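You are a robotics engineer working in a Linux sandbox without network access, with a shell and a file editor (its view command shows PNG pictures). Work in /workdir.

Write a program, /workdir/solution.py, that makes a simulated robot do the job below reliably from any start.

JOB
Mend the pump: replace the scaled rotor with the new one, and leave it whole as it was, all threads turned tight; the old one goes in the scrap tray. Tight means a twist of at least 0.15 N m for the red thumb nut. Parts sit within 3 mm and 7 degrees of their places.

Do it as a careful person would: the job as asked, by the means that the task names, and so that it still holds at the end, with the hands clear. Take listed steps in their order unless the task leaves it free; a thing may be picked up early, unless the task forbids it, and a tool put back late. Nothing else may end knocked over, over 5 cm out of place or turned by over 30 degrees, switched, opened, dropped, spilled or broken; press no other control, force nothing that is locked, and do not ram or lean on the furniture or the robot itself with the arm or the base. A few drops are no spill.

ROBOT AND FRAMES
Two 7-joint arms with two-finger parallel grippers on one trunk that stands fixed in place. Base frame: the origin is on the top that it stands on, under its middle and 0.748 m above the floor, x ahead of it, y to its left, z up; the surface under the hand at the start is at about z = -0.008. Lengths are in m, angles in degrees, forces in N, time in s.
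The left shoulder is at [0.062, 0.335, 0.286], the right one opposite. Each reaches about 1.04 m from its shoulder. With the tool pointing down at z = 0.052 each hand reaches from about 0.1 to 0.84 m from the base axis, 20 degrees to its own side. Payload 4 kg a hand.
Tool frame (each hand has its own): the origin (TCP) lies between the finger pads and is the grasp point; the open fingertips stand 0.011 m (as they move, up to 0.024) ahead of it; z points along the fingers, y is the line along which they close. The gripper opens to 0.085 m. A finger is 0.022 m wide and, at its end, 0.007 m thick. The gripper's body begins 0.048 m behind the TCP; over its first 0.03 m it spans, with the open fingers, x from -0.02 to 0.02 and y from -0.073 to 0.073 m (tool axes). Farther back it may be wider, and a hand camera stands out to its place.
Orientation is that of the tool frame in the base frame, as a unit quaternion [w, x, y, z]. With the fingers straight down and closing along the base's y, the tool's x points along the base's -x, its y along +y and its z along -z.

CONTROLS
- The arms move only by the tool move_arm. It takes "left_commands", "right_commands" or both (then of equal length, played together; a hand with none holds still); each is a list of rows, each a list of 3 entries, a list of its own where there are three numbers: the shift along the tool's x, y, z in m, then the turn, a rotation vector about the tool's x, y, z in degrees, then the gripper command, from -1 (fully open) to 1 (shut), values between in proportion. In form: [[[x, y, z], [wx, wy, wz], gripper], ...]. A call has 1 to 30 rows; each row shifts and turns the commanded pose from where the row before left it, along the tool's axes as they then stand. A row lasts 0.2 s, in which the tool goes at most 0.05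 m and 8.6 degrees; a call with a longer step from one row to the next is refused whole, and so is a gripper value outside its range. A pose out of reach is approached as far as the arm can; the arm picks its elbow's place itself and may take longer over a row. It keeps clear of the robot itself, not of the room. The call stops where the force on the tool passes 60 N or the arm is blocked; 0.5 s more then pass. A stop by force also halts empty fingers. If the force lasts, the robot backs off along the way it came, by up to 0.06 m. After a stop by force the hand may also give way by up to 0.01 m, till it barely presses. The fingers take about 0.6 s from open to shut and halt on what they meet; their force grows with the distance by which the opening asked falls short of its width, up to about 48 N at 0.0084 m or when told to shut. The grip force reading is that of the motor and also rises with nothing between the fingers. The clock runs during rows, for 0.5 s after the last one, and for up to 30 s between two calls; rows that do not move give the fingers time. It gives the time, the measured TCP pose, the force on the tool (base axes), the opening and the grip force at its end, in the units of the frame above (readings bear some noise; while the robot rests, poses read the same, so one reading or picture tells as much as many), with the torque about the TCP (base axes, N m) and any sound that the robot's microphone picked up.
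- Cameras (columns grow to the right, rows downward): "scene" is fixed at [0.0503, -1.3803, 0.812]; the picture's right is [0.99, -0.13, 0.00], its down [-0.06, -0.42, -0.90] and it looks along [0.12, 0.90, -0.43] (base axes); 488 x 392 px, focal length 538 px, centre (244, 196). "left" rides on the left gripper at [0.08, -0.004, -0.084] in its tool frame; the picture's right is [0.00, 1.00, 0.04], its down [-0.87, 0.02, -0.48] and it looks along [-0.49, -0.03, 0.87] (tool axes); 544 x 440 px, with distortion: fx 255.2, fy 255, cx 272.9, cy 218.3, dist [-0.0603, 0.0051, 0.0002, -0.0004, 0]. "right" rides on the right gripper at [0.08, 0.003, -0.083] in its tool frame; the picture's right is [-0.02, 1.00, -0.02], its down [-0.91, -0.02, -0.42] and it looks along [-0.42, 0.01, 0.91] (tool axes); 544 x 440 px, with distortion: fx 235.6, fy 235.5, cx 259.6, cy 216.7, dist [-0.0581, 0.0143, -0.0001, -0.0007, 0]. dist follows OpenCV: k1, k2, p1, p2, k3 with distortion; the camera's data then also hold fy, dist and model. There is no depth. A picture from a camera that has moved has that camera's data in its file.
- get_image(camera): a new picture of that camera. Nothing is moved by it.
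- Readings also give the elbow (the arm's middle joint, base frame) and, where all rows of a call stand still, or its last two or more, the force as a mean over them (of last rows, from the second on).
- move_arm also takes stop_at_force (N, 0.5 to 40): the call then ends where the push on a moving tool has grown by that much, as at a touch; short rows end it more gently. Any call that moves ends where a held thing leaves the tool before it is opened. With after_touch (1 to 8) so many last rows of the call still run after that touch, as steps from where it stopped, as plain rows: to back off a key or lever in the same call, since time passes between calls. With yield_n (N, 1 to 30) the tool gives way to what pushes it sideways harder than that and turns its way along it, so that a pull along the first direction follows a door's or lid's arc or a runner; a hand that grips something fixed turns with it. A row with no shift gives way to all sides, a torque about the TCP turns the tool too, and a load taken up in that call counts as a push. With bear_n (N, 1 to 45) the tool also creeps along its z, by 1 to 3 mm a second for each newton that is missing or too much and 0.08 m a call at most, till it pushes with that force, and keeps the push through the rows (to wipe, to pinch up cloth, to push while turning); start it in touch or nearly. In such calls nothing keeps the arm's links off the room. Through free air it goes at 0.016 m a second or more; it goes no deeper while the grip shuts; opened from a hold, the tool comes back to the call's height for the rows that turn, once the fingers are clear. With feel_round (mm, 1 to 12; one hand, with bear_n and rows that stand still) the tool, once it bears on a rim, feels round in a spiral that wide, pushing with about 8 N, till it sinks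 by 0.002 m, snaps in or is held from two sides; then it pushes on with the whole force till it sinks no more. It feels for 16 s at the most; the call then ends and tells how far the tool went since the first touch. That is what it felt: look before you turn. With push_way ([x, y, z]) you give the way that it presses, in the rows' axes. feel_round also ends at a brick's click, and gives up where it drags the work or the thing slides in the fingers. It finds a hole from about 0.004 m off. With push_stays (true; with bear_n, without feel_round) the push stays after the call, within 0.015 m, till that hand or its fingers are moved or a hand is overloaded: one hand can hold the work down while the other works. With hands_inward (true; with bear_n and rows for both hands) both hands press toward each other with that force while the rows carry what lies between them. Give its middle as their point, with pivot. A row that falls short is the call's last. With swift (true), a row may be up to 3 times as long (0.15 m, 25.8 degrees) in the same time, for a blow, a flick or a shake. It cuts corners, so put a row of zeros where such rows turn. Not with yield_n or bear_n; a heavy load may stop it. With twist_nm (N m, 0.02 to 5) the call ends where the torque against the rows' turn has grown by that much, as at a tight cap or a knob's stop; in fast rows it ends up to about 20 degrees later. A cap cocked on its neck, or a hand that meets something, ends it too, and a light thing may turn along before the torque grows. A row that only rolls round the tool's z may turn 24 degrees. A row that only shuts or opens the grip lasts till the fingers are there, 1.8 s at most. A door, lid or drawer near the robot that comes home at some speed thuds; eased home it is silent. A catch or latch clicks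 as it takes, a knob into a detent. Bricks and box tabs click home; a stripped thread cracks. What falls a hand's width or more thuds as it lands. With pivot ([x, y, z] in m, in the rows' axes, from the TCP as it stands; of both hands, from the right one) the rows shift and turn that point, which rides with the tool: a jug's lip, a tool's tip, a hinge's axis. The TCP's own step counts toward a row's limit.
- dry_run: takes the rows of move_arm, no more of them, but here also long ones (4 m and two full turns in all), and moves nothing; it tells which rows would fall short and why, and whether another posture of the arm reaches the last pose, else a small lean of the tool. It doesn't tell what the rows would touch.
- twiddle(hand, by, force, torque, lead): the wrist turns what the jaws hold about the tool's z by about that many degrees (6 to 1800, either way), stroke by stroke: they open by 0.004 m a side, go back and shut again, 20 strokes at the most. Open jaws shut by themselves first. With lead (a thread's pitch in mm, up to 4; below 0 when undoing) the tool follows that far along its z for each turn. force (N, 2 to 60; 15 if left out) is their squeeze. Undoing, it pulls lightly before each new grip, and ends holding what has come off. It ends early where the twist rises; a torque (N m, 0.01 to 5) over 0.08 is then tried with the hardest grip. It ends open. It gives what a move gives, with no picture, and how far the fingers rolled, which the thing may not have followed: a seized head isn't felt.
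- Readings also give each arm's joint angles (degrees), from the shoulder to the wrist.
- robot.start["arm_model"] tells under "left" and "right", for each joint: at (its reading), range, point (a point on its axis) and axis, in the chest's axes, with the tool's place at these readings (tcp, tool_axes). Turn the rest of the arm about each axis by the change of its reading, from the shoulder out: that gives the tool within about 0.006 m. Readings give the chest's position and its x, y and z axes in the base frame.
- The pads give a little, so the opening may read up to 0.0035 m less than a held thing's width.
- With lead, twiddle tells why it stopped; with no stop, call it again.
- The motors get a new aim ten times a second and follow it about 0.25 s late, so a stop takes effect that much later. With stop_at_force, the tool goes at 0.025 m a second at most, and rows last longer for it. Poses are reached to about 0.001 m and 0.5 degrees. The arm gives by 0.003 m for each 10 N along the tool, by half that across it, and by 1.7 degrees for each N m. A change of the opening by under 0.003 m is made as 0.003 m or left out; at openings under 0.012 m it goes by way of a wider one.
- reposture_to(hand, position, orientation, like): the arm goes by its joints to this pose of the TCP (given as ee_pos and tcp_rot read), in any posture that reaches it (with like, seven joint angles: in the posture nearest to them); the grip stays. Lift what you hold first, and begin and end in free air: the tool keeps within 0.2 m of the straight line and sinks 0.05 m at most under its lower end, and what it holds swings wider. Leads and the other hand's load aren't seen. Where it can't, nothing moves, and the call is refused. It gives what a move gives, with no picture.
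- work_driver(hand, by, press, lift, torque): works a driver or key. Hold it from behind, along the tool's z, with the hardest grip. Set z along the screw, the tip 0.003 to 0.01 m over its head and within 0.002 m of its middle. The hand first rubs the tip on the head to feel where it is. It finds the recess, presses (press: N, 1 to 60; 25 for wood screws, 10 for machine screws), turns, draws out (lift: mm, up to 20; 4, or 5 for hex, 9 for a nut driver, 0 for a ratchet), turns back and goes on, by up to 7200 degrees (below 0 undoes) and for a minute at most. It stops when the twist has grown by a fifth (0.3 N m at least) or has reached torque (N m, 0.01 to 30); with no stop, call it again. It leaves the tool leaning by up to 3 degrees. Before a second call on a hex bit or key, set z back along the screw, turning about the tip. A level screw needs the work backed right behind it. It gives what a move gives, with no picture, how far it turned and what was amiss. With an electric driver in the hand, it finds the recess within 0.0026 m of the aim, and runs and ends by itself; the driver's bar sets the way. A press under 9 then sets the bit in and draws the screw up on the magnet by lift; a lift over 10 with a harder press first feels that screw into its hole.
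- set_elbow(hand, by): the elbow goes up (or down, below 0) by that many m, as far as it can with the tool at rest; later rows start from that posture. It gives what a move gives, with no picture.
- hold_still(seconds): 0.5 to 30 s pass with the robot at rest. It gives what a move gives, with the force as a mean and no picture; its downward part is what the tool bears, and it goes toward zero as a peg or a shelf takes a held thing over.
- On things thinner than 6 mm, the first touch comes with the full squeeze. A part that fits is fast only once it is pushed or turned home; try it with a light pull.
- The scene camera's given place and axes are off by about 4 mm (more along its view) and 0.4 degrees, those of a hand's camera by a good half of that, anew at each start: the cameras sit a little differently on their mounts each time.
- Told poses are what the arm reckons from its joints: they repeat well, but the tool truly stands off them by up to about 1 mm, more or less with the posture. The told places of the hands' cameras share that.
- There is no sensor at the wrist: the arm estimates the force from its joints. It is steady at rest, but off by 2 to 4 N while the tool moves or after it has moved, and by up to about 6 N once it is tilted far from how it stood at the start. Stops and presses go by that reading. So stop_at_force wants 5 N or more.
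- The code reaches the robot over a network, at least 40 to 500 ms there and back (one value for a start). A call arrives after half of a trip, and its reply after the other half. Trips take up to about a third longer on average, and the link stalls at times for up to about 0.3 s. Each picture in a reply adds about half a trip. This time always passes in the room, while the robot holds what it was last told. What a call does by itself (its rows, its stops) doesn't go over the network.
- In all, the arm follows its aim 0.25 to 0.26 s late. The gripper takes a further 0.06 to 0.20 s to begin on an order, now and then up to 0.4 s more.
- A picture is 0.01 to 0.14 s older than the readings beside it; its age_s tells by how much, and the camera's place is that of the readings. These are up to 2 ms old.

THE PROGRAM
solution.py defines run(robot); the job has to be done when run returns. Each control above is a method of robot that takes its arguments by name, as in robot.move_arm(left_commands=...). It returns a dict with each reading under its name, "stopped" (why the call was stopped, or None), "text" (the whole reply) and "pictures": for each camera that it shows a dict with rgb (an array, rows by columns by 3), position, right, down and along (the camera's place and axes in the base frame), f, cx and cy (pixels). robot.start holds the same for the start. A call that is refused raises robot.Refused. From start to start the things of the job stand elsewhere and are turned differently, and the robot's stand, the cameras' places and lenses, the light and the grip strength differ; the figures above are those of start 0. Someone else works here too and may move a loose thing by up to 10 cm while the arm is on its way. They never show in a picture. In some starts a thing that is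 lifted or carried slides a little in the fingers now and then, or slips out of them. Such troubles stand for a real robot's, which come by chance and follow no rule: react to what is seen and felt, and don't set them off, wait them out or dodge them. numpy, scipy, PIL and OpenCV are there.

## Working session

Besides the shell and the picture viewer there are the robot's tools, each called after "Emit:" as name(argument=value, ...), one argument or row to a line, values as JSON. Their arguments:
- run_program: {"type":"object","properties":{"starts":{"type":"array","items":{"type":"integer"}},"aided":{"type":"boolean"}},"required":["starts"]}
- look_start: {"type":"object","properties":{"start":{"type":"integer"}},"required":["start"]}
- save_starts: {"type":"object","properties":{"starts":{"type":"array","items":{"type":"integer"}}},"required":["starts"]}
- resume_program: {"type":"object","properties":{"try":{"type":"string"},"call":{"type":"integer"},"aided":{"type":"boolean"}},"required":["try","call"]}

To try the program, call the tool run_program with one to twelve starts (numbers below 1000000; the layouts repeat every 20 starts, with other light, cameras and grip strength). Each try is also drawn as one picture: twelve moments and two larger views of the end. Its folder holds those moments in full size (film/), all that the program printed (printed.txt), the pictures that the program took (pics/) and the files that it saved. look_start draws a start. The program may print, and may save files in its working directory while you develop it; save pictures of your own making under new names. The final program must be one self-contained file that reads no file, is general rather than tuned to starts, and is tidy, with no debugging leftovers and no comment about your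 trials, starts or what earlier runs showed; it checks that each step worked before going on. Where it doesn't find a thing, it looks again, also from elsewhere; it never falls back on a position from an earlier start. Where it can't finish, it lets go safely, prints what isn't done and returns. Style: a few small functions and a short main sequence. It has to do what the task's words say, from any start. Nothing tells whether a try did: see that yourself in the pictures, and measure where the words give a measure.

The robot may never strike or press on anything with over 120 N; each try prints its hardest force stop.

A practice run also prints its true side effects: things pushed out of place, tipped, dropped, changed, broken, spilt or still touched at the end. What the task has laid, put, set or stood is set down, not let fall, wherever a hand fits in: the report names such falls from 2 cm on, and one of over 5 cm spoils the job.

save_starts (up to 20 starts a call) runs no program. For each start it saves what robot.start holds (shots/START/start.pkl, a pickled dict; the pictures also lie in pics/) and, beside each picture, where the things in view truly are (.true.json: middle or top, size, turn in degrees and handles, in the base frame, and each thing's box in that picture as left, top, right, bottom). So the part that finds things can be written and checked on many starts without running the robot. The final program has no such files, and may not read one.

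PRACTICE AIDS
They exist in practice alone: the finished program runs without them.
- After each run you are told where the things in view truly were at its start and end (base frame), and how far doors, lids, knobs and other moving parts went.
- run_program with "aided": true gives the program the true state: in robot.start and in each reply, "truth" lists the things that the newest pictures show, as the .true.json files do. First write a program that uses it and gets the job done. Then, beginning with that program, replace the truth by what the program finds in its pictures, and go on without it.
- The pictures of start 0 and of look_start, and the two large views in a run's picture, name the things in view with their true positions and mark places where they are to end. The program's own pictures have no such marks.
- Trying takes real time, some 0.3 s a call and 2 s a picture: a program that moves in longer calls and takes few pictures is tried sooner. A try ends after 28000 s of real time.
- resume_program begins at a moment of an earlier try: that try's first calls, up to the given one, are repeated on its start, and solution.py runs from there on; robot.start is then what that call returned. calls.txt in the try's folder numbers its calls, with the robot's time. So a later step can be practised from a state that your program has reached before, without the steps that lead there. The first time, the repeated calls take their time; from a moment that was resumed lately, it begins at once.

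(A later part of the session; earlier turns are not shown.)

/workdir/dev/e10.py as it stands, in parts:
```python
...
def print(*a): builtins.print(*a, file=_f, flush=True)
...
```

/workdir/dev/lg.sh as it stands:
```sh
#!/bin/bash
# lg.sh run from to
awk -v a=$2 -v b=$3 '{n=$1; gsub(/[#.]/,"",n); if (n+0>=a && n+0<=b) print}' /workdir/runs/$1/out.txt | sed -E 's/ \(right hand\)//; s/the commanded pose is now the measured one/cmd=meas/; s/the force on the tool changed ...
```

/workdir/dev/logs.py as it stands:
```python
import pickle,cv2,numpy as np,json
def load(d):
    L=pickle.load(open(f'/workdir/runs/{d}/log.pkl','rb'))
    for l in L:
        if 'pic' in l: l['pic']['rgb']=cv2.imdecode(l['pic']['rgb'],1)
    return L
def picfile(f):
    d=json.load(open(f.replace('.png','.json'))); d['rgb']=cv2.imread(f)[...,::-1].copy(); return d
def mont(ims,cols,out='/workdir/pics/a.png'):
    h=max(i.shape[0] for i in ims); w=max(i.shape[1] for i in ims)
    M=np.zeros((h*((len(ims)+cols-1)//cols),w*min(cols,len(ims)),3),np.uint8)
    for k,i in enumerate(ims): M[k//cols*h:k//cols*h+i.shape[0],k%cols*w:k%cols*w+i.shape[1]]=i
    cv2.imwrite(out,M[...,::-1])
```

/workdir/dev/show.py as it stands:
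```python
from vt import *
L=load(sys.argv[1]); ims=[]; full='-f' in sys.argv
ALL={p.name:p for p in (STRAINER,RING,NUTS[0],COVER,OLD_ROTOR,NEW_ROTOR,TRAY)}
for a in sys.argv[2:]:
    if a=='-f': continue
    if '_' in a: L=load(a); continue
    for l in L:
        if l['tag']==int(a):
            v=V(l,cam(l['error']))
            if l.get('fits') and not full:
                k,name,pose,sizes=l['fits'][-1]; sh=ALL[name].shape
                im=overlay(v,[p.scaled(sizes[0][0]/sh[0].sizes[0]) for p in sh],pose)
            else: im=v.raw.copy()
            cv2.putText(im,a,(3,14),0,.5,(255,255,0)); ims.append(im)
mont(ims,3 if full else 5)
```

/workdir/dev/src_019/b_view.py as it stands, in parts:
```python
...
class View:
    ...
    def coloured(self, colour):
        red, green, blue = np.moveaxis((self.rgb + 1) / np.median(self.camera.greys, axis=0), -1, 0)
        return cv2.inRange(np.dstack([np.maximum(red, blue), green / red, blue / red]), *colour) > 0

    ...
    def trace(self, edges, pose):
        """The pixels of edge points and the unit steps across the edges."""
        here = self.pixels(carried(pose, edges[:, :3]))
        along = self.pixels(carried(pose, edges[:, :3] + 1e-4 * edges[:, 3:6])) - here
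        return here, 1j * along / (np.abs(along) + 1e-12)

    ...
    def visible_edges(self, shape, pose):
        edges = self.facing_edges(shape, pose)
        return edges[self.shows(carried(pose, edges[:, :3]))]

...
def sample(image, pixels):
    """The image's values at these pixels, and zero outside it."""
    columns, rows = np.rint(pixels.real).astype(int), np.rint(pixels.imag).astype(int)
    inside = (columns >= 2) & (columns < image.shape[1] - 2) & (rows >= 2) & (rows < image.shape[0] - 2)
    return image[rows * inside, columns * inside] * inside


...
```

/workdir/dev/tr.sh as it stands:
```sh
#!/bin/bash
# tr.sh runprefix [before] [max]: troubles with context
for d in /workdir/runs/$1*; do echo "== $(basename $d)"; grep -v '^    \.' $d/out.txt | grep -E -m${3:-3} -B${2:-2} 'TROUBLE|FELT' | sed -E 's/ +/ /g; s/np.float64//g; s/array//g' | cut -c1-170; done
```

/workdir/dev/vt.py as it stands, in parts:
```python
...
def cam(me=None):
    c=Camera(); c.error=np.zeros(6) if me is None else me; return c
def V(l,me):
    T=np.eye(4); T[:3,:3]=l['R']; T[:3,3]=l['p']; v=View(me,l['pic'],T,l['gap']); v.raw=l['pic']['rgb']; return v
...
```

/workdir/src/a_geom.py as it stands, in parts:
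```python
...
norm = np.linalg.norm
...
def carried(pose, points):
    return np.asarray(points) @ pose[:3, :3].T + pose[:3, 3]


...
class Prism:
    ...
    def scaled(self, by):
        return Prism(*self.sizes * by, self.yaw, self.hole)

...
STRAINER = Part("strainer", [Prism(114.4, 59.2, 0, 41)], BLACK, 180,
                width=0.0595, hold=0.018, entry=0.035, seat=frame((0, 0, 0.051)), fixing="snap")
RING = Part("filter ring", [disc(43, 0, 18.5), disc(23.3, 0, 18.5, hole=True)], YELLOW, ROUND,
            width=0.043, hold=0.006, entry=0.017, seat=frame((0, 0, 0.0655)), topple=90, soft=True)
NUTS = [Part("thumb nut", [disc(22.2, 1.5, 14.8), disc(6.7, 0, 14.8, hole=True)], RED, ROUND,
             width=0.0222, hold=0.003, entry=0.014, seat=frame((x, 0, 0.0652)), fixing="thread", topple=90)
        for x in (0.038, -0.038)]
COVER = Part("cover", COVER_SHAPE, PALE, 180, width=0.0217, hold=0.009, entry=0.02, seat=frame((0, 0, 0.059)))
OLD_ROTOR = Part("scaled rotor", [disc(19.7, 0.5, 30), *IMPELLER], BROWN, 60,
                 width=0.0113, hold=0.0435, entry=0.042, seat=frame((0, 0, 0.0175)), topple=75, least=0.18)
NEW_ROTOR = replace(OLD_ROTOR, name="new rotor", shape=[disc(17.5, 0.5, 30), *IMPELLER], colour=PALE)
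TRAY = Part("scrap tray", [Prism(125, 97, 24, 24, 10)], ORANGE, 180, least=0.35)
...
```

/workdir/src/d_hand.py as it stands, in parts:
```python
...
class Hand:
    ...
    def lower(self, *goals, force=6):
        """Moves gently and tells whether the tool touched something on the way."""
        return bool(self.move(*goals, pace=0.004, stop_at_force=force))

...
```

Emit:
run_program(
  starts=[10,11,12,13,14,15,16,17,18,19],
  aided=true,
)

```text
start 10: the program ran to its end; ended at 1146 s after 706 calls; force stops 0; side effects: none; picture: runs/022_start10/film.png
truly, at the start (base frame, m): new rotor middle [0.268, 0.187, 0.024], turned 68.0 degrees; pump strainer middle [0.239, 0.047, 0.065], turned -87.0 degrees; scrap tray top [0.368, -0.209, 0.004], turned -70.0 degrees; pump leaflet middle [0.558, -0.093, 0.131], turned -92.0 degrees; scrap tray middle [0.368, -0.209, 0.012], turned -70.0 degrees; black stand middle [0.429, -0.366, 0.01], turned 172.0 degrees; rotor stand middle [0.164, 0.265, 0.01], turned -143.0 degrees
truly, at the end (base frame, m): new rotor middle [0.239, 0.047, 0.04], turned 154.0 degrees; pump strainer middle [0.239, 0.047, 0.065], turned -87.0 degrees; scaled rotor middle [0.366, -0.209, 0.027], turned -99.0 degrees; scrap tray top [0.368, -0.209, 0.004], turned -70.0 degrees

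start 11: the program ran to its end; ended at 1329 s after 767 calls; force stops 0; side effects: none; picture: runs/022_start11/film.png
truly, at the start (base frame, m): 
truly, at the end (base frame, m): new rotor middle [0.205, 0.035, 0.035], turned 90.0 degrees; pump strainer middle [0.204, 0.035, 0.061], turned -89.0 degrees; scaled rotor middle [0.197, -0.183, 0.023], turned -17.0 degrees; scrap tray top [0.197, -0.183, -0.001], turned -77.0 degrees

start 12: the program ran to its end; ended at 1091 s after 688 calls; force stops 0; side effects: none; picture: runs/022_start12/film.png
truly, at the start (base frame, m): new rotor middle [0.558, 0.093, 0.022], turned -113.0 degrees; pump cover middle [0.49, -0.003, 0.064], turned 179.0 degrees; filter ring middle [0.49, -0.003, 0.068], turned 179.0 degrees; pump strainer middle [0.49, -0.003, 0.065], turned 179.0 degrees; scrap tray top [0.265, 0.045, 0.002], turned -179.0 degrees; pump leaflet middle [0.385, -0.291, 0.123], turned 158.0 degrees; scrap tray middle [0.265, 0.045, 0.01], turned -179.0 degrees; rotor stand middle [0.714, 0.043, 0.008], turned 52.0 degrees
truly, at the end (base frame, m): new rotor middle [0.49, -0.003, 0.039], turned -121.0 degrees; pump cover middle [0.491, -0.003, 0.064], turned 179.0 degrees; pump strainer middle [0.49, -0.003, 0.065], turned 179.0 degrees; scaled rotor middle [0.263, 0.045, 0.026], turned -149.0 degrees; scrap tray top [0.265, 0.045, 0.002], turned -179.0 degrees

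start 13: the program ran to its end; ended at 1212 s after 771 calls; force stops 0; side effects: none; picture: runs/022_start13/film.png
truly, at the start (base frame, m): new rotor middle [0.374, 0.192, 0.023], turned -175.0 degrees; pump strainer middle [0.298, 0.125, 0.067], turned -89.0 degrees; scrap tray top [0.264, -0.166, 0.002], turned -126.0 degrees; scrap tray middle [0.264, -0.166, 0.01], turned -126.0 degrees; pump leaflet middle [0.646, 0.179, 0.122], turned -104.0 degrees; black stand middle [0.571, -0.284, 0.008], turned -134.0 degrees; rotor stand middle [0.257, 0.351, 0.008], turned 19.0 degrees
truly, at the end (base frame, m): new rotor middle [0.298, 0.124, 0.039], turned -89.0 degrees; pump strainer middle [0.298, 0.125, 0.067], turned -89.0 degrees; scaled rotor middle [0.263, -0.164, 0.027], turned -111.0 degrees; scrap tray top [0.264, -0.166, 0.002], turned -126.0 degrees

start 14: the program ran to its end; ended at 1279 s after 818 calls; force stops 0; side effects: none; picture: runs/022_start14/film.png
truly, at the start (base frame, m): new rotor middle [0.345, 0.064, 0.02], turned -96.0 degrees; pump strainer middle [0.235, 0.106, 0.062], turned -97.0 degrees; scrap tray top [0.27, -0.208, -0.001], turned -108.0 degrees; pump leaflet middle [0.596, 0.042, 0.121], turned -85.0 degrees; rotor stand middle [0.289, 0.309, 0.006], turned 121.0 degrees; scrap tray middle [0.27, -0.208, 0.007], turned -108.0 degrees; black stand middle [0.359, -0.378, 0.006], turned 177.0 degrees
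truly, at the end (base frame, m): new rotor middle [0.235, 0.105, 0.036], turned -38.0 degrees; pump strainer middle [0.235, 0.106, 0.062], turned -97.0 degrees; scaled rotor middle [0.271, -0.208, 0.023], turned -138.0 degrees; scrap tray top [0.27, -0.208, -0.001], turned -108.0 degrees

start 15: the program ran to its end; ended at 598 s after 379 calls; force stops 0; side effects: pump rotor is still touched; picture: runs/022_start15/film.png
truly, at the start (base frame, m): new rotor middle [0.338, 0.157, 0.017], turned 171.0 degrees; pump strainer middle [0.291, 0.046, 0.061], turned -92.0 degrees; scrap tray top [0.182, -0.004, -0.004], turned -91.0 degrees; pump leaflet middle [0.533, 0.106, 0.122], turned -77.0 degrees; black stand middle [0.535, -0.348, 0.002], turned 137.0 degrees; scrap tray middle [0.182, -0.004, 0.004], turned -91.0 degrees; rotor stand middle [0.24, 0.264, 0.002], turned 163.0 degrees
truly, at the end (base frame, m): new rotor middle [0.577, -0.224, 0.134], turned 155.0 degrees; pump cover middle [0.44, -0.24, 0.003], turned -137.0 degrees; filter ring middle [0.217, 0.136, 0.001], turned -47.0 degrees; red thumb nut middle [0.276, 0.177, -0.001], turned -86.0 degrees; red thumb nut middle [0.397, -0.18, -0.001], turned -70.0 degrees; pump strainer middle [0.336, -0.12, 0.012], turned -137.0 degrees; scaled rotor middle [0.181, -0.006, 0.021], turned -91.0 degrees; scrap tray top [0.182, -0.004, -0.004], turned -91.0 degrees; black stand middle [0.535, -0.348, 0.002], turned 137.0 degrees; pump leaflet middle [0.536, 0.106, 0.122], turned -76.0 degrees
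Stopped, as the arm cannot reach with the new rotor. Not done: new rotor into the pump; cover on; thumb nut on and tight; thumb nut on and tight; filter ring on; strainer on
The right hand could not be withdrawn.

start 16: the program ran to its end; ended at 1057 s after 529 calls; force stops 0; side effects: none; picture: runs/022_start16/film.png
truly, at the start (base frame, m): new rotor middle [0.351, -0.1, 0.027], turned -142.0 degrees; pump cover middle [0.487, 0.028, 0.073], turned 4.0 degrees; pump strainer middle [0.487, 0.028, 0.074], turned 4.0 degrees; scrap tray top [0.653, 0.025, 0.003], turned 31.0 degrees; pump leaflet middle [0.559, 0.347, 0.122], turned 16.0 degrees; rotor stand middle [0.331, 0.045, 0.01], turned -31.0 degrees
truly, at the end (base frame, m): pump cover middle [0.488, 0.028, 0.073], turned 4.0 degrees; filter ring middle [0.606, -0.122, 0.009], turned 3.0 degrees; red thumb nut middle [0.476, -0.021, 0.01], turned -123.0 degrees; red thumb nut middle [0.322, 0.133, 0.007], turned -153.0 degrees; pump strainer middle [0.487, -0.122, 0.021], turned 4.0 degrees; scaled rotor middle [0.652, 0.027, 0.03], turned 1.0 degrees; scrap tray top [0.653, 0.025, 0.003], turned 31.0 degrees
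Stopped, as a pose was out of reach. Not done: thumb nut on and tight; thumb nut on and tight; filter ring on; strainer on

start 17: the program ran to its end; ended at 1308 s after 825 calls; force stops 0; side effects: none; picture: runs/022_start17/film.png
truly, at the start (base frame, m): new rotor middle [0.672, 0.064, 0.024], turned -120.0 degrees; pump cover middle [0.499, 0.043, 0.066], turned 7.0 degrees; filter ring middle [0.499, 0.043, 0.069], turned 7.0 degrees; pump strainer middle [0.499, 0.043, 0.067], turned 7.0 degrees; scrap tray top [0.8, -0.057, 0.003], turned 6.0 degrees; pump leaflet middle [0.545, 0.289, 0.127], turned 24.0 degrees; rotor stand middle [0.339, 0.026, 0.009], turned -128.0 degrees
truly, at the end (base frame, m): pump cover middle [0.499, 0.044, 0.065], turned 7.0 degrees; filter ring middle [0.499, 0.044, 0.069], turned 11.0 degrees; pump strainer middle [0.499, 0.043, 0.067], turned 7.0 degrees; scaled rotor middle [0.796, -0.053, 0.027], turned 6.0 degrees; scrap tray top [0.8, -0.057, 0.003], turned 6.0 degrees

start 18: the program ran to its end; ended at 1325 s after 708 calls; force stops 0; side effects: none; picture: runs/022_start18/film.png
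truly, at the start (base frame, m): new rotor middle [0.223, 0.055, 0.021], turned 148.0 degrees; pump cover middle [0.343, -0.013, 0.067], turned 6.0 degrees; pump strainer middle [0.343, -0.013, 0.068], turned 6.0 degrees; scrap tray top [0.606, -0.049, -0.002], turned 38.0 degrees; pump leaflet middle [0.406, 0.284, 0.119], turned 19.0 degrees; scrap tray middle [0.606, -0.049, 0.007], turned 38.0 degrees
truly, at the end (base frame, m): new rotor middle [0.344, -0.012, 0.039], turned 126.0 degrees; pump cover middle [0.344, -0.012, 0.067], turned 6.0 degrees; filter ring middle [0.478, 0.047, 0.004], turned 6.0 degrees; red thumb nut middle [0.304, -0.017, 0.069], turned 15.0 degrees; red thumb nut middle [0.463, -0.088, 0.002], turned -34.0 degrees; pump strainer middle [0.359, -0.148, 0.016], turned 6.0 degrees; scaled rotor middle [0.607, -0.05, 0.025], turned -8.0 degrees; scrap tray top [0.606, -0.049, -0.002], turned 38.0 degrees
Stopped, as a thumb nut is not down on the cover. Not done: thumb nut on and tight; thumb nut on and tight; filter ring on; strainer on

start 19: the program ran to its end; ended at 1414 s after 715 calls; force stops 0; side effects: none; picture: runs/022_start19/film.png
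truly, at the start (base frame, m): new rotor middle [0.426, 0.213, 0.02], turned -18.0 degrees; pump strainer middle [0.288, 0.067, 0.064], turned -89.0 degrees; scrap tray top [0.297, -0.103, -0.001], turned -79.0 degrees; pump leaflet middle [0.563, -0.064, 0.126], turned -90.0 degrees; scrap tray middle [0.297, -0.103, 0.007], turned -79.0 degrees; rotor stand middle [0.324, 0.256, 0.005], turned 141.0 degrees
truly, at the end (base frame, m): new rotor middle [0.289, 0.066, 0.037], turned 31.0 degrees; pump strainer middle [0.288, 0.067, 0.064], turned -89.0 degrees; scaled rotor middle [0.297, -0.105, 0.024], turned -110.0 degrees; scrap tray top [0.297, -0.103, -0.001], turned -79.0 degrees
```

```bash
cd /workdir && dev/tr.sh 022 1 4; grep -h END runs/022*/out.txt | tr '\n' ' '
```

```text
== 022_start10
#384 put thumb nut True [0.3 0.6 4.1] 
#386 FELT thumb nut True [-0.3 0.4 -2.5] 
--
#667 put filter ring True [0.1 0.2 5.9] 
#669 FELT filter ring True [ 0.8 1.7 -4.7] 
--
#688 put strainer True [-0.1 0.6 6.9] 
#690 FELT strainer True [-0.2 -0.6 1.8] 
== 022_start11
#750 put strainer True [ 0.7 -0.6 7.5] 
#752 FELT strainer True [-0.4 0. 1.1] 
== 022_start12
#670 put strainer True [0.7 1.1 7.6] 
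#672 FELT strainer True [0.5 0.4 1. ] 
== 022_start13
#412 put thumb nut True [-0.1 0.6 5.1] 
#414 FELT thumb nut True [-0.6 0.1 -0.9] 
--
#753 put strainer True [0.3 0.1 8.2] 
#755 FELT strainer True [-0.6 -0.9 2.2] 
== 022_start14
== 022_start15
#339 sees new rotor 0.0 [1.7 0.5 0. ] ERR [49.4 4.5 10.4] yaw -22 tilt 75
#339 TROUBLE the new rotor is not where it was 
--
#363 put new rotor True [ 0.4 -0.2 14. ] 
#363 TROUBLE the new rotor did not come to rest in its place 
--
#365 plan new rotor [] 
#365 TROUBLE the arm cannot reach with the new rotor 
--
#366 plan new rotor [] 
#366 TROUBLE the arm cannot reach with the new rotor 
== 022_start16
#350 hold thumb nut 0.4 [ 0.1 0. -0. ] 0.0 ERR [ 0.5 0.4 -0.3] yaw 7 tilt 0
#353 TROUBLE the thumb nut slipped out of the fingers 
--
#387 sees thumb nut 0.12 [1.2 0.4 0. ] ERR [ 0.9 -2.6 3.4] yaw 6 tilt 0
#387 TROUBLE the thumb nut is not where it was 
--
#415 locate thumb nut [(0.4, ([0.322, 0.122, 0.01 ]), 90), (0.39, ([0.325, 0.123, 0.01 ]), 90)] 
#415 TROUBLE the thumb nut was not found 
#420 sees thumb nut 0.17 [0. 0.9 0. ] ERR [-0.2 -2.2 3.4] yaw 6 tilt 0
#426 TROUBLE a pose was out of reach 
== 022_start17
#757 hold filter ring 0.5 [-0.2 0.5 0. ] 0.0 ERR [-0.4 -0.2 -0.2] yaw 2 tilt 0
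#759 TROUBLE stopped in row 1 (right hand): the held thing left the tool; the commanded pose is now the measured one 
== 022_start18
#521 sees thumb nut 0.16 [0.1 0.1 0. ] ERR [0.4 0.4 0.1] yaw -3 tilt 0
#521 TROUBLE a thumb nut is not down on the cover 
--
#547 sees thumb nut 0.16 [ 0.3 -0. -0.1] ERR [ 0.6 0.2 -0.1] yaw 1 tilt 0
#547 TROUBLE a thumb nut is not down on the cover 
--
#573 sees thumb nut 0.16 [ 0.2 0.1 -0.1] ERR [ 0.4 0.4 -0. ] yaw 2 tilt 0
#573 TROUBLE a thumb nut is not down on the cover 
--
#599 sees thumb nut 0.15 [ 0.2 0.2 -0.4] ERR [ 0.5 0.4 -0.3] yaw 3 tilt 0
#599 TROUBLE a thumb nut is not down on the cover 
== 022_start19
#706 END clock 1146.0 cpu 27 pics 79  #767 END clock 1328.6 cpu 44 pics 86  #688 END clock 1091.0 cpu 30 pics 79  #771 END clock 1212.2 cpu 30 pics 79  #818 END clock 1279.2 cpu 29 pics 79  #379 END clock 592.1 cpu 53 pics 68  #529 END clock 1056.4 cpu 144 pics 129  #825 END clock 1307.7 cpu 33 pics 98  #708 END clock 1323.9 cpu 72 pics 102  #715 END clock 1413.0 cpu 32 pics 79  
```

```bash
cd /workdir; cat > dev/n.sh <<'EOF'
#!/bin/bash
# n.sh run from to : notes only
/workdir/dev/lg.sh $1 $2 $3 400 | grep -E '^#|out of reach' | sed -E 's/array//g; s/lag \[[^]]*\] //; s/ tz [-0-9.]+//; s/right hand out of reach, approached as far as the arm can/OOR/' | cut -c1-${4:-170}
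EOF
chmod +x dev/n.sh; dev/n.sh 022_start15 336 366; dev/n.sh 022_start16 353 440 | cut -c1-150 | head -40; cd dev; python show.py 022_start18 521 022_start15 354 361 365 022_start16 387 420
```

```text
#337 sees new rotor 0.44 [-0.4 0.5 0. ] ERR [-1.3 1. 0.4] yaw -0 tilt 0
#339 sees new rotor 0.0 [1.7 0.5 0. ] ERR [49.4 4.5 10.4] yaw -22 tilt 75
#339 TROUBLE the new rotor is not where it was 
#343 sees new rotor -0.05 [-2.1 0.7 0. ] ERR [45.6 4.7 10.4] yaw -2 tilt 75
#349 locate new rotor [(0.4, ([0.264, 0.153, 0.001]), 75), (0.39, ([0.264, 0.153, 0.001]), 75)] 
#349 plan new rotor [(10.1, 75, 34, 0), (10.2, 65, 34, 0), (10.9, 75, 17, 75), (10.9, 75, 17, 75)] 
#352 sees new rotor 0.46 [ 0.5 -0.2 0. ] ERR [-0. 0.1 0.5] yaw -10 tilt 75
#354 sees new rotor 0.25 [0.2 0.3 0. ] ERR [0.2 0.3 0.5] yaw -11 tilt 75
#357 hold new rotor 0.25 [-0.1 -0.2 0. ] 75.0 ERR [ 0.1 -0. 0.5] yaw -2 tilt 75
#362 hold new rotor 0.16 [-0.1 -0. 0.3] 0.1 ERR [-0.7 0.5 0.9] yaw 23 tilt 0
#363 put new rotor True [ 0.4 -0.2 14. ] 
#363 TROUBLE the new rotor did not come to rest in its place 
#365 hold new rotor 0.2 [-0.4 0.4 0.2] 1.0 ERR [-0.8 0.1 0.1] yaw 23 tilt 1
#365 plan new rotor [] 
#365 TROUBLE the arm cannot reach with the new rotor 
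#366 hold new rotor 0.21 [-0.1 0. 0.1] 1.0 ERR [-0.7 0.1 -0.1] yaw 23 tilt 1
#366 plan new rotor [] 
#366 TROUBLE the arm cannot reach with the new rotor 
#353 TROUBLE the thumb nut slipped out of the fingers 
#355 hold thumb nut -0.02 [-0.2 0.1 9.9] 0.2 ERR [-24.3 32.6 109.7] yaw 7 tilt 90
#358 sees thumb nut -0.05 [-0.5 0.3 0. ] ERR [-24.6 33. -3.3] yaw 7 tilt 90
#360 sees thumb nut 0.0 [-0. -0.1 0.4] ERR [-28.8 46.2 65.5] yaw 7 tilt 90
#366 locate thumb nut [(0.31, ([ 0.483, -0.025, 0.011]), 90), (0.27, ([0.329, 0.126, 0.01 ]), 90)] 
#366 locate thumb nut [(0.29, ([ 0.483, -0.025, 0.011]), 88), (0.24, ([0.331, 0.121, 0.012]), 84)] 
#368 locate thumb nut [(0.28, ([ 0.469, -0.016, 0.011]), 90), (0.24, ([0.313, 0.125, 0.01 ]), 90)] 
#370 locate thumb nut [(0.33, ([0.314, 0.125, 0.011]), 90), (0.32, ([0.314, 0.125, 0.011]), 90)] 
#372 locate thumb nut [(0.31, ([0.314, 0.124, 0.011]), 90), (0.31, ([0.314, 0.124, 0.011]), 90)] 
#374 locate thumb nut [(0.26, ([0.313, 0.13 , 0.01 ]), 90), (0.21, ([0.315, 0.127, 0.01 ]), 90)] 
#376 locate thumb nut [(0.21, ([ 0.469, -0.016, 0.01 ]), 90), (0.1, ([0.657, 0.034, 0.01 ]), 90)] 
#378 locate thumb nut [(0.35, ([ 0.468, -0.017, 0.01 ]), 90), (0.34, ([ 0.469, -0.017, 0.01 ]), 90)] 
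#380 locate thumb nut [(0.33, ([ 0.469, -0.017, 0.01 ]), 90), (0.33, ([ 0.469, -0.017, 0.01 ]), 90)] 
#382 locate thumb nut [(0.35, ([0.321, 0.122, 0.01 ]), 90), (0.25, ([ 0.468, -0.017, 0.01 ]), 90)] 
#384 locate thumb nut [(0.45, ([0.324, 0.123, 0.01 ]), 90), (0.37, ([0.322, 0.122, 0.01 ]), 90)] 
#384 plan thumb nut [(9.6, 90, 23, 90), (9.6, 90, 23, 90), (9.6, 90, 23, 90), (9.6, 90, 23, 90)] 
#387 sees thumb nut 0.12 [1.2 0.4 0. ] ERR [ 0.9 -2.6 3.4] yaw 6 tilt 0
#387 TROUBLE the thumb nut is not where it was 
#391 sees thumb nut -0.01 [ 0.6 -0.6 0. ] ERR [ 0.1 -3.7 3.4] yaw -7 tilt 0
#397 locate thumb nut [(0.1, ([0.649, 0.019, 0.01 ]), 90), (0.08, ([0.311, 0.139, 0.01 ]), 90)] 
#397 locate thumb nut [(0.29, ([0.322, 0.135, 0.016]), 13), (0.11, ([0.651, 0.018, 0.009]), 92)] 
#399 locate thumb nut [(0.23, ([0.314, 0.124, 0.011]), 90), (0.12, ([ 0.611, -0.124, -0.001]), 0)] 
#401 locate thumb nut [(0.36, ([ 0.469, -0.016, 0.011]), 90), (0.35, ([ 0.484, -0.025, 0.011]), 90)] 
#403 locate thumb nut [(0.32, ([ 0.469, -0.015, 0.011]), 90), (0.29, ([ 0.484, -0.025, 0.011]), 90)] 
#405 locate thumb nut [(0.14, ([ 0.469, -0.015, 0.011]), 90), (0.13, ([0.651, 0.019, 0.01 ]), 90)] 
#407 locate thumb nut [(0.16, ([ 0.469, -0.016, 0.01 ]), 90), (0.13, ([0.652, 0.018, 0.01 ]), 90)] 
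#409 locate thumb nut [(0.34, ([ 0.469, -0.016, 0.01 ]), 90), (0.33, ([ 0.469, -0.016, 0.01 ]), 90)] 
#411 locate thumb nut [(0.33, ([ 0.469, -0.016, 0.01 ]), 90), (0.32, ([ 0.469, -0.016, 0.01 ]), 90)] 
#413 locate thumb nut [(0.38, ([0.322, 0.122, 0.01 ]), 90), (0.38, ([0.323, 0.122, 0.01 ]), 90)] 
#415 locate thumb nut [(0.4, ([0.322, 0.122, 0.01 ]), 90), (0.39, ([0.325, 0.123, 0.01 ]), 90)] 
#415 TROUBLE the thumb nut was not found 
#420 sees thumb nut 0.17 [0. 0.9 0. ] ERR [-0.2 -2.2 3.4] yaw 6 tilt 0
 .423 777.5 30 LEFT [0.3221 0.1223 0.2576] f [-1.5 -0.3 -1.4] gap 0.0853 q [ -2 72 -127 108 59 117 175] !! left hand out of reach, approached as far a
 .425 779.3 5 LEFT [0.3198 0.1226 0.2688] f [ 0. -0.2 -1.5] gap 0.0853 q [ -2 71 -128 106 58 118 175] !! left hand out of reach, approached as far as 
#426 TROUBLE a pose was out of reach 
#430 sees thumb nut 0.02 [ 0.7 -0.6 0. ] ERR [ 0.1 -3.7 3.4] yaw -7 tilt 0
#436 locate thumb nut [(0.27, ([0.318, 0.123, 0.01 ]), 90), (0.21, ([0.655, 0.038, 0.011]), 90)] 
#436 locate thumb nut [(0.3, ([0.322, 0.134, 0.016]), 15), (0.28, ([0.322, 0.134, 0.014]), 16)] 
#438 locate thumb nut [(0.24, ([0.315, 0.123, 0.01 ]), 90), (0.2, ([0.655, 0.038, 0.011]), 90)] 
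#440 locate thumb nut [(0.36, ([ 0.469, -0.015, 0.011]), 90), (0.32, ([ 0.484, -0.025, 0.011]), 90)] 
```

View /workdir/pics/a.png

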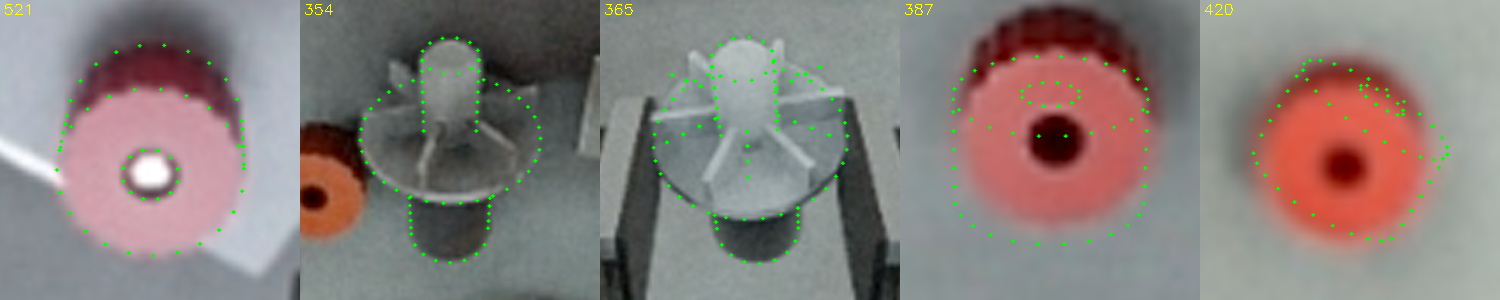

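```bash
cd /workdir && f() { dev/lg.sh $1 $2 $3 400 | sed -E 's/stop_at_force/saf/; s/ tz [-0-9.]+//; s/lag \[[^]]*\] //; s/array//g' | cut -c1-${4:-150}; }; f 022_start15 358 364 | grep '^ \.'; f 022_start16 1 3; f 022_start16 416 426 | grep '^ \.'; f 022_start17 756 759; cat > dev/t11.py <<'EOF'
# colour statistics of true fits
from vt import *
import collections
S=collections.defaultdict(list)
ALL={p.name:p for p in (STRAINER,RING,NUTS[0],COVER,OLD_ROTOR,NEW_ROTOR,TRAY)}
for run in sys.argv[1:]:
    L=[l for l in load(run) if l.get('side','right')=='right']; me=cam()
    for l in L:
        me.error=l['error']; v=V(l,me)
        for k,name,pose,sizes in l.get('fits',[]):
            P=ALL[name]; s=sizes[-1][0]/P.shape[-1].sizes[0]; part=replace(P,shape=[p.scaled(s) for p in P.shape])
            key = name.split()[0 if 'rotor' in name else -1]; c=carried(pose,[0,0,max(p.top for p in part.shape)/2])
            if not [t for t in l['truth'] if key in t['name'] and 'centre' in t and norm(t['centre']-c)<.003]: continue
            px=v.trace(v.visible_edges(part.shape,pose),pose)[0]; ins=(px.mean()+np.outer([.5,.75],px-px.mean())).ravel()
            r,g,b=[sample((v.rgb[...,i]+1)/np.median(me.greys,axis=0)[i],ins)+1e-6 for i in range(3)]
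            S[name].append((sample(v.coloured(part.colour),ins).mean(),np.median(np.maximum(r,b)),np.median(g/r),np.median(b/r)))
for k in sorted(S): print(k,len(S[k]),*[n+str(np.percentile(np.array(S[k])[:,i],[0,3,50,97,100]).round(2)) for i,n in enumerate(('hue','v','g','b'))])
EOF
cd dev;  OMP_NUM_THREADS=1 timeout 570 python t11.py 019_start{0..9} 022_start1{0..9}
```

```text
 .358 577.0 5 [0.2908 0.1548 0.0379] f [ 0. 1.2 -0.3] gap 0.0341 q [ 63 48 -3 86 3 46 -64]
 .359 579.0 7 [0.2909 0.1542 0.1285] f [-1.1 -0.2 0. ] gap 0.0341 q [ 62 40 -3 82 2 58 -64]
 .360 586.0 19 [ 0.5563 -0.2224 0.1272] f [-5. 1.6 -0.5] gap 0.0341 q [ 31 61 1 145 -32 -97 -18]
 .361 587.9 7 [ 0.5561 -0.2227 0.0423] f [-3.9 0.8 0.4] gap 0.0341 q [ 32 77 1 138 -33 -104 -23]
 .363 589.5 5 saf=6 [ 0.556 -0.2231 0.0386] f [-4.9 0.6 -1. ] gap 0.0341 q [ 32 77 1 138 -33 -103 -23] !! stopped in row 4: FORCE; the commanded pose 
 .364 592.1 8 [ 0.5561 -0.2227 0.1423] f [-4.4 0.8 -1.4] gap 0.0341 q [ 4 66 -36 145 -30 -111 14]
 .1 1.2 3 LEFT [0.4122 0.2035 0.3764] f [-0.3 -0.2 -0.1] gap 0.0853 q [-33 25 -81 83 25 93 134]
 .2 3.3 26 LEFT [0.437 0.2358 0.434 ] f [-1.4 -1.3 -1.2] gap 0.0853 q [-22 36 -86 63 38 118 176] !! left hand out of reach, approached as far as the a
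 .3 12.9 0 LEFT hand=left like=[0, 10, 0, 50, 0, 90, 0] [0.5169 0.3344 0.6157] f [-0.7 0.1 2.3] gap 0.0853 q [-8 3 -8 54 0 89 0]
 .416 756.4 1 [ 0.499 -0.3004 0.2798] f [0.6 1.6 1.1] gap 0.0853 q [-11 21 -21 88 8 73 -66]
 .417 758.0 5 [ 0.4992 -0.2992 0.3602] f [1.2 0.6 0.2] gap 0.0853 q [-10 19 -21 75 6 87 -65]
 .418 762.3 18 [ 0.5213 -0.3353 0.6163] f [0. 0.5 0.2] gap 0.0853 q [-20 5 -22 53 3 90 -1]
 .419 767.9 24 LEFT [0.3241 0.1226 0.1693] f [-1.2 -1.5 -0.3] gap 0.0853 q [ 16 17 -27 118 10 48 -11]
 .421 772.3 17 LEFT [0.3237 0.122 0.2588] f [-1.3 -0.6 -0.8] gap 0.0853 q [ -8 13 -55 107 12 65 97]
 .423 777.5 30 LEFT [0.3221 0.1223 0.2576] f [-1.5 -0.3 -1.4] gap 0.0853 q [ -2 72 -127 108 59 117 175] !! left hand out of reach, approached as far a
 .424 778.4 1 LEFT [0.322 0.1223 0.2578] f [-1.5 -0.3 -1.4] gap 0.0853 q [ -2 72 -127 108 59 117 175]
 .425 779.3 5 LEFT [0.3198 0.1226 0.2688] f [ 0. -0.2 -1.5] gap 0.0853 q [ -2 71 -128 106 58 118 175] !! left hand out of reach, approached as far as 
 .426 788.9 0 LEFT hand=left like=[0, 10, 0, 50, 0, 90, 0] [0.5169 0.3347 0.6159] f [-0.1 -0.3 1.3] gap 0.0853 q [-8 4 -8 54 0 90 1]
 .756 1217.3 1 [ 0.589 -0.0772 0.0272] f [-0.9 0.8 0.2] gap 0.0377 q [ 24 54 -4 74 4 52 -36]
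#757 hold filter ring 0.5 [-0.2 0.5 0. ] 0.0 ERR [-0.4 -0.2 -0.2] yaw 2 tilt 0
 .758 1219.2 5 [ 0.5889 -0.0773 0.0387] f [ 0. 0.1 -1.2] gap 0.0377 q [ 24 53 -4 74 4 53 -36]
 .759 1219.8 7 [ 0.5889 -0.0775 0.0531] f [ 0.1 0.1 -0.2] gap 0.0377 q [ 24 52 -4 74 4 55 -35] !! stopped in row 1: the held thing left the tool; cmd=
#759 TROUBLE stopped in row 1: the held thing left the tool; cmd=meas 
cover 200 hue[0.11 0.29 0.74 0.88 0.89] v[0.32 0.5  0.97 1.46 1.54] g[0.94 0.97 1.   1.11 1.13] b[0.92 0.97 1.01 1.15 1.2 ]
filter ring 212 hue[0.17 0.58 0.72 0.91 0.93] v[0.4  0.66 1.22 1.77 1.92] g[0.57 0.65 0.77 0.88 0.9 ] b[0.02 0.03 0.21 0.54 0.6 ]
new rotor 131 hue[0.04 0.15 0.92 1.   1.  ] v[0.29 0.39 1.04 1.56 1.79] g[0.85 0.92 1.   1.07 1.13] b[0.75 0.87 1.02 1.09 1.18]
scaled rotor 130 hue[0.48 0.67 0.97 1.   1.  ] v[0.23 0.25 0.78 1.14 1.29] g[0.55 0.62 0.75 0.85 0.88] b[0.16 0.27 0.5  0.59 0.63]
scrap tray 32 hue[0.96 0.97 1.   1.   1.  ] v[1.03 1.13 1.56 1.82 1.91] g[0.39 0.4  0.55 0.62 0.62] b[0.12 0.13 0.3  0.42 0.44]
strainer 203 hue[0.84 0.95 1.   1.   1.  ] v[0.13 0.2  0.35 0.56 0.63] g[0.84 0.92 0.99 1.07 1.12] b[0.82 0.9  0.99 1.09 1.13]
thumb nut 407 hue[0.04 0.06 0.96 1.   1.  ] v[0.18 0.47 1.28 1.94 2.1 ] g[0.11 0.14 0.33 0.61 0.66] b[0.02 0.03 0.28 0.64 0.68]
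```

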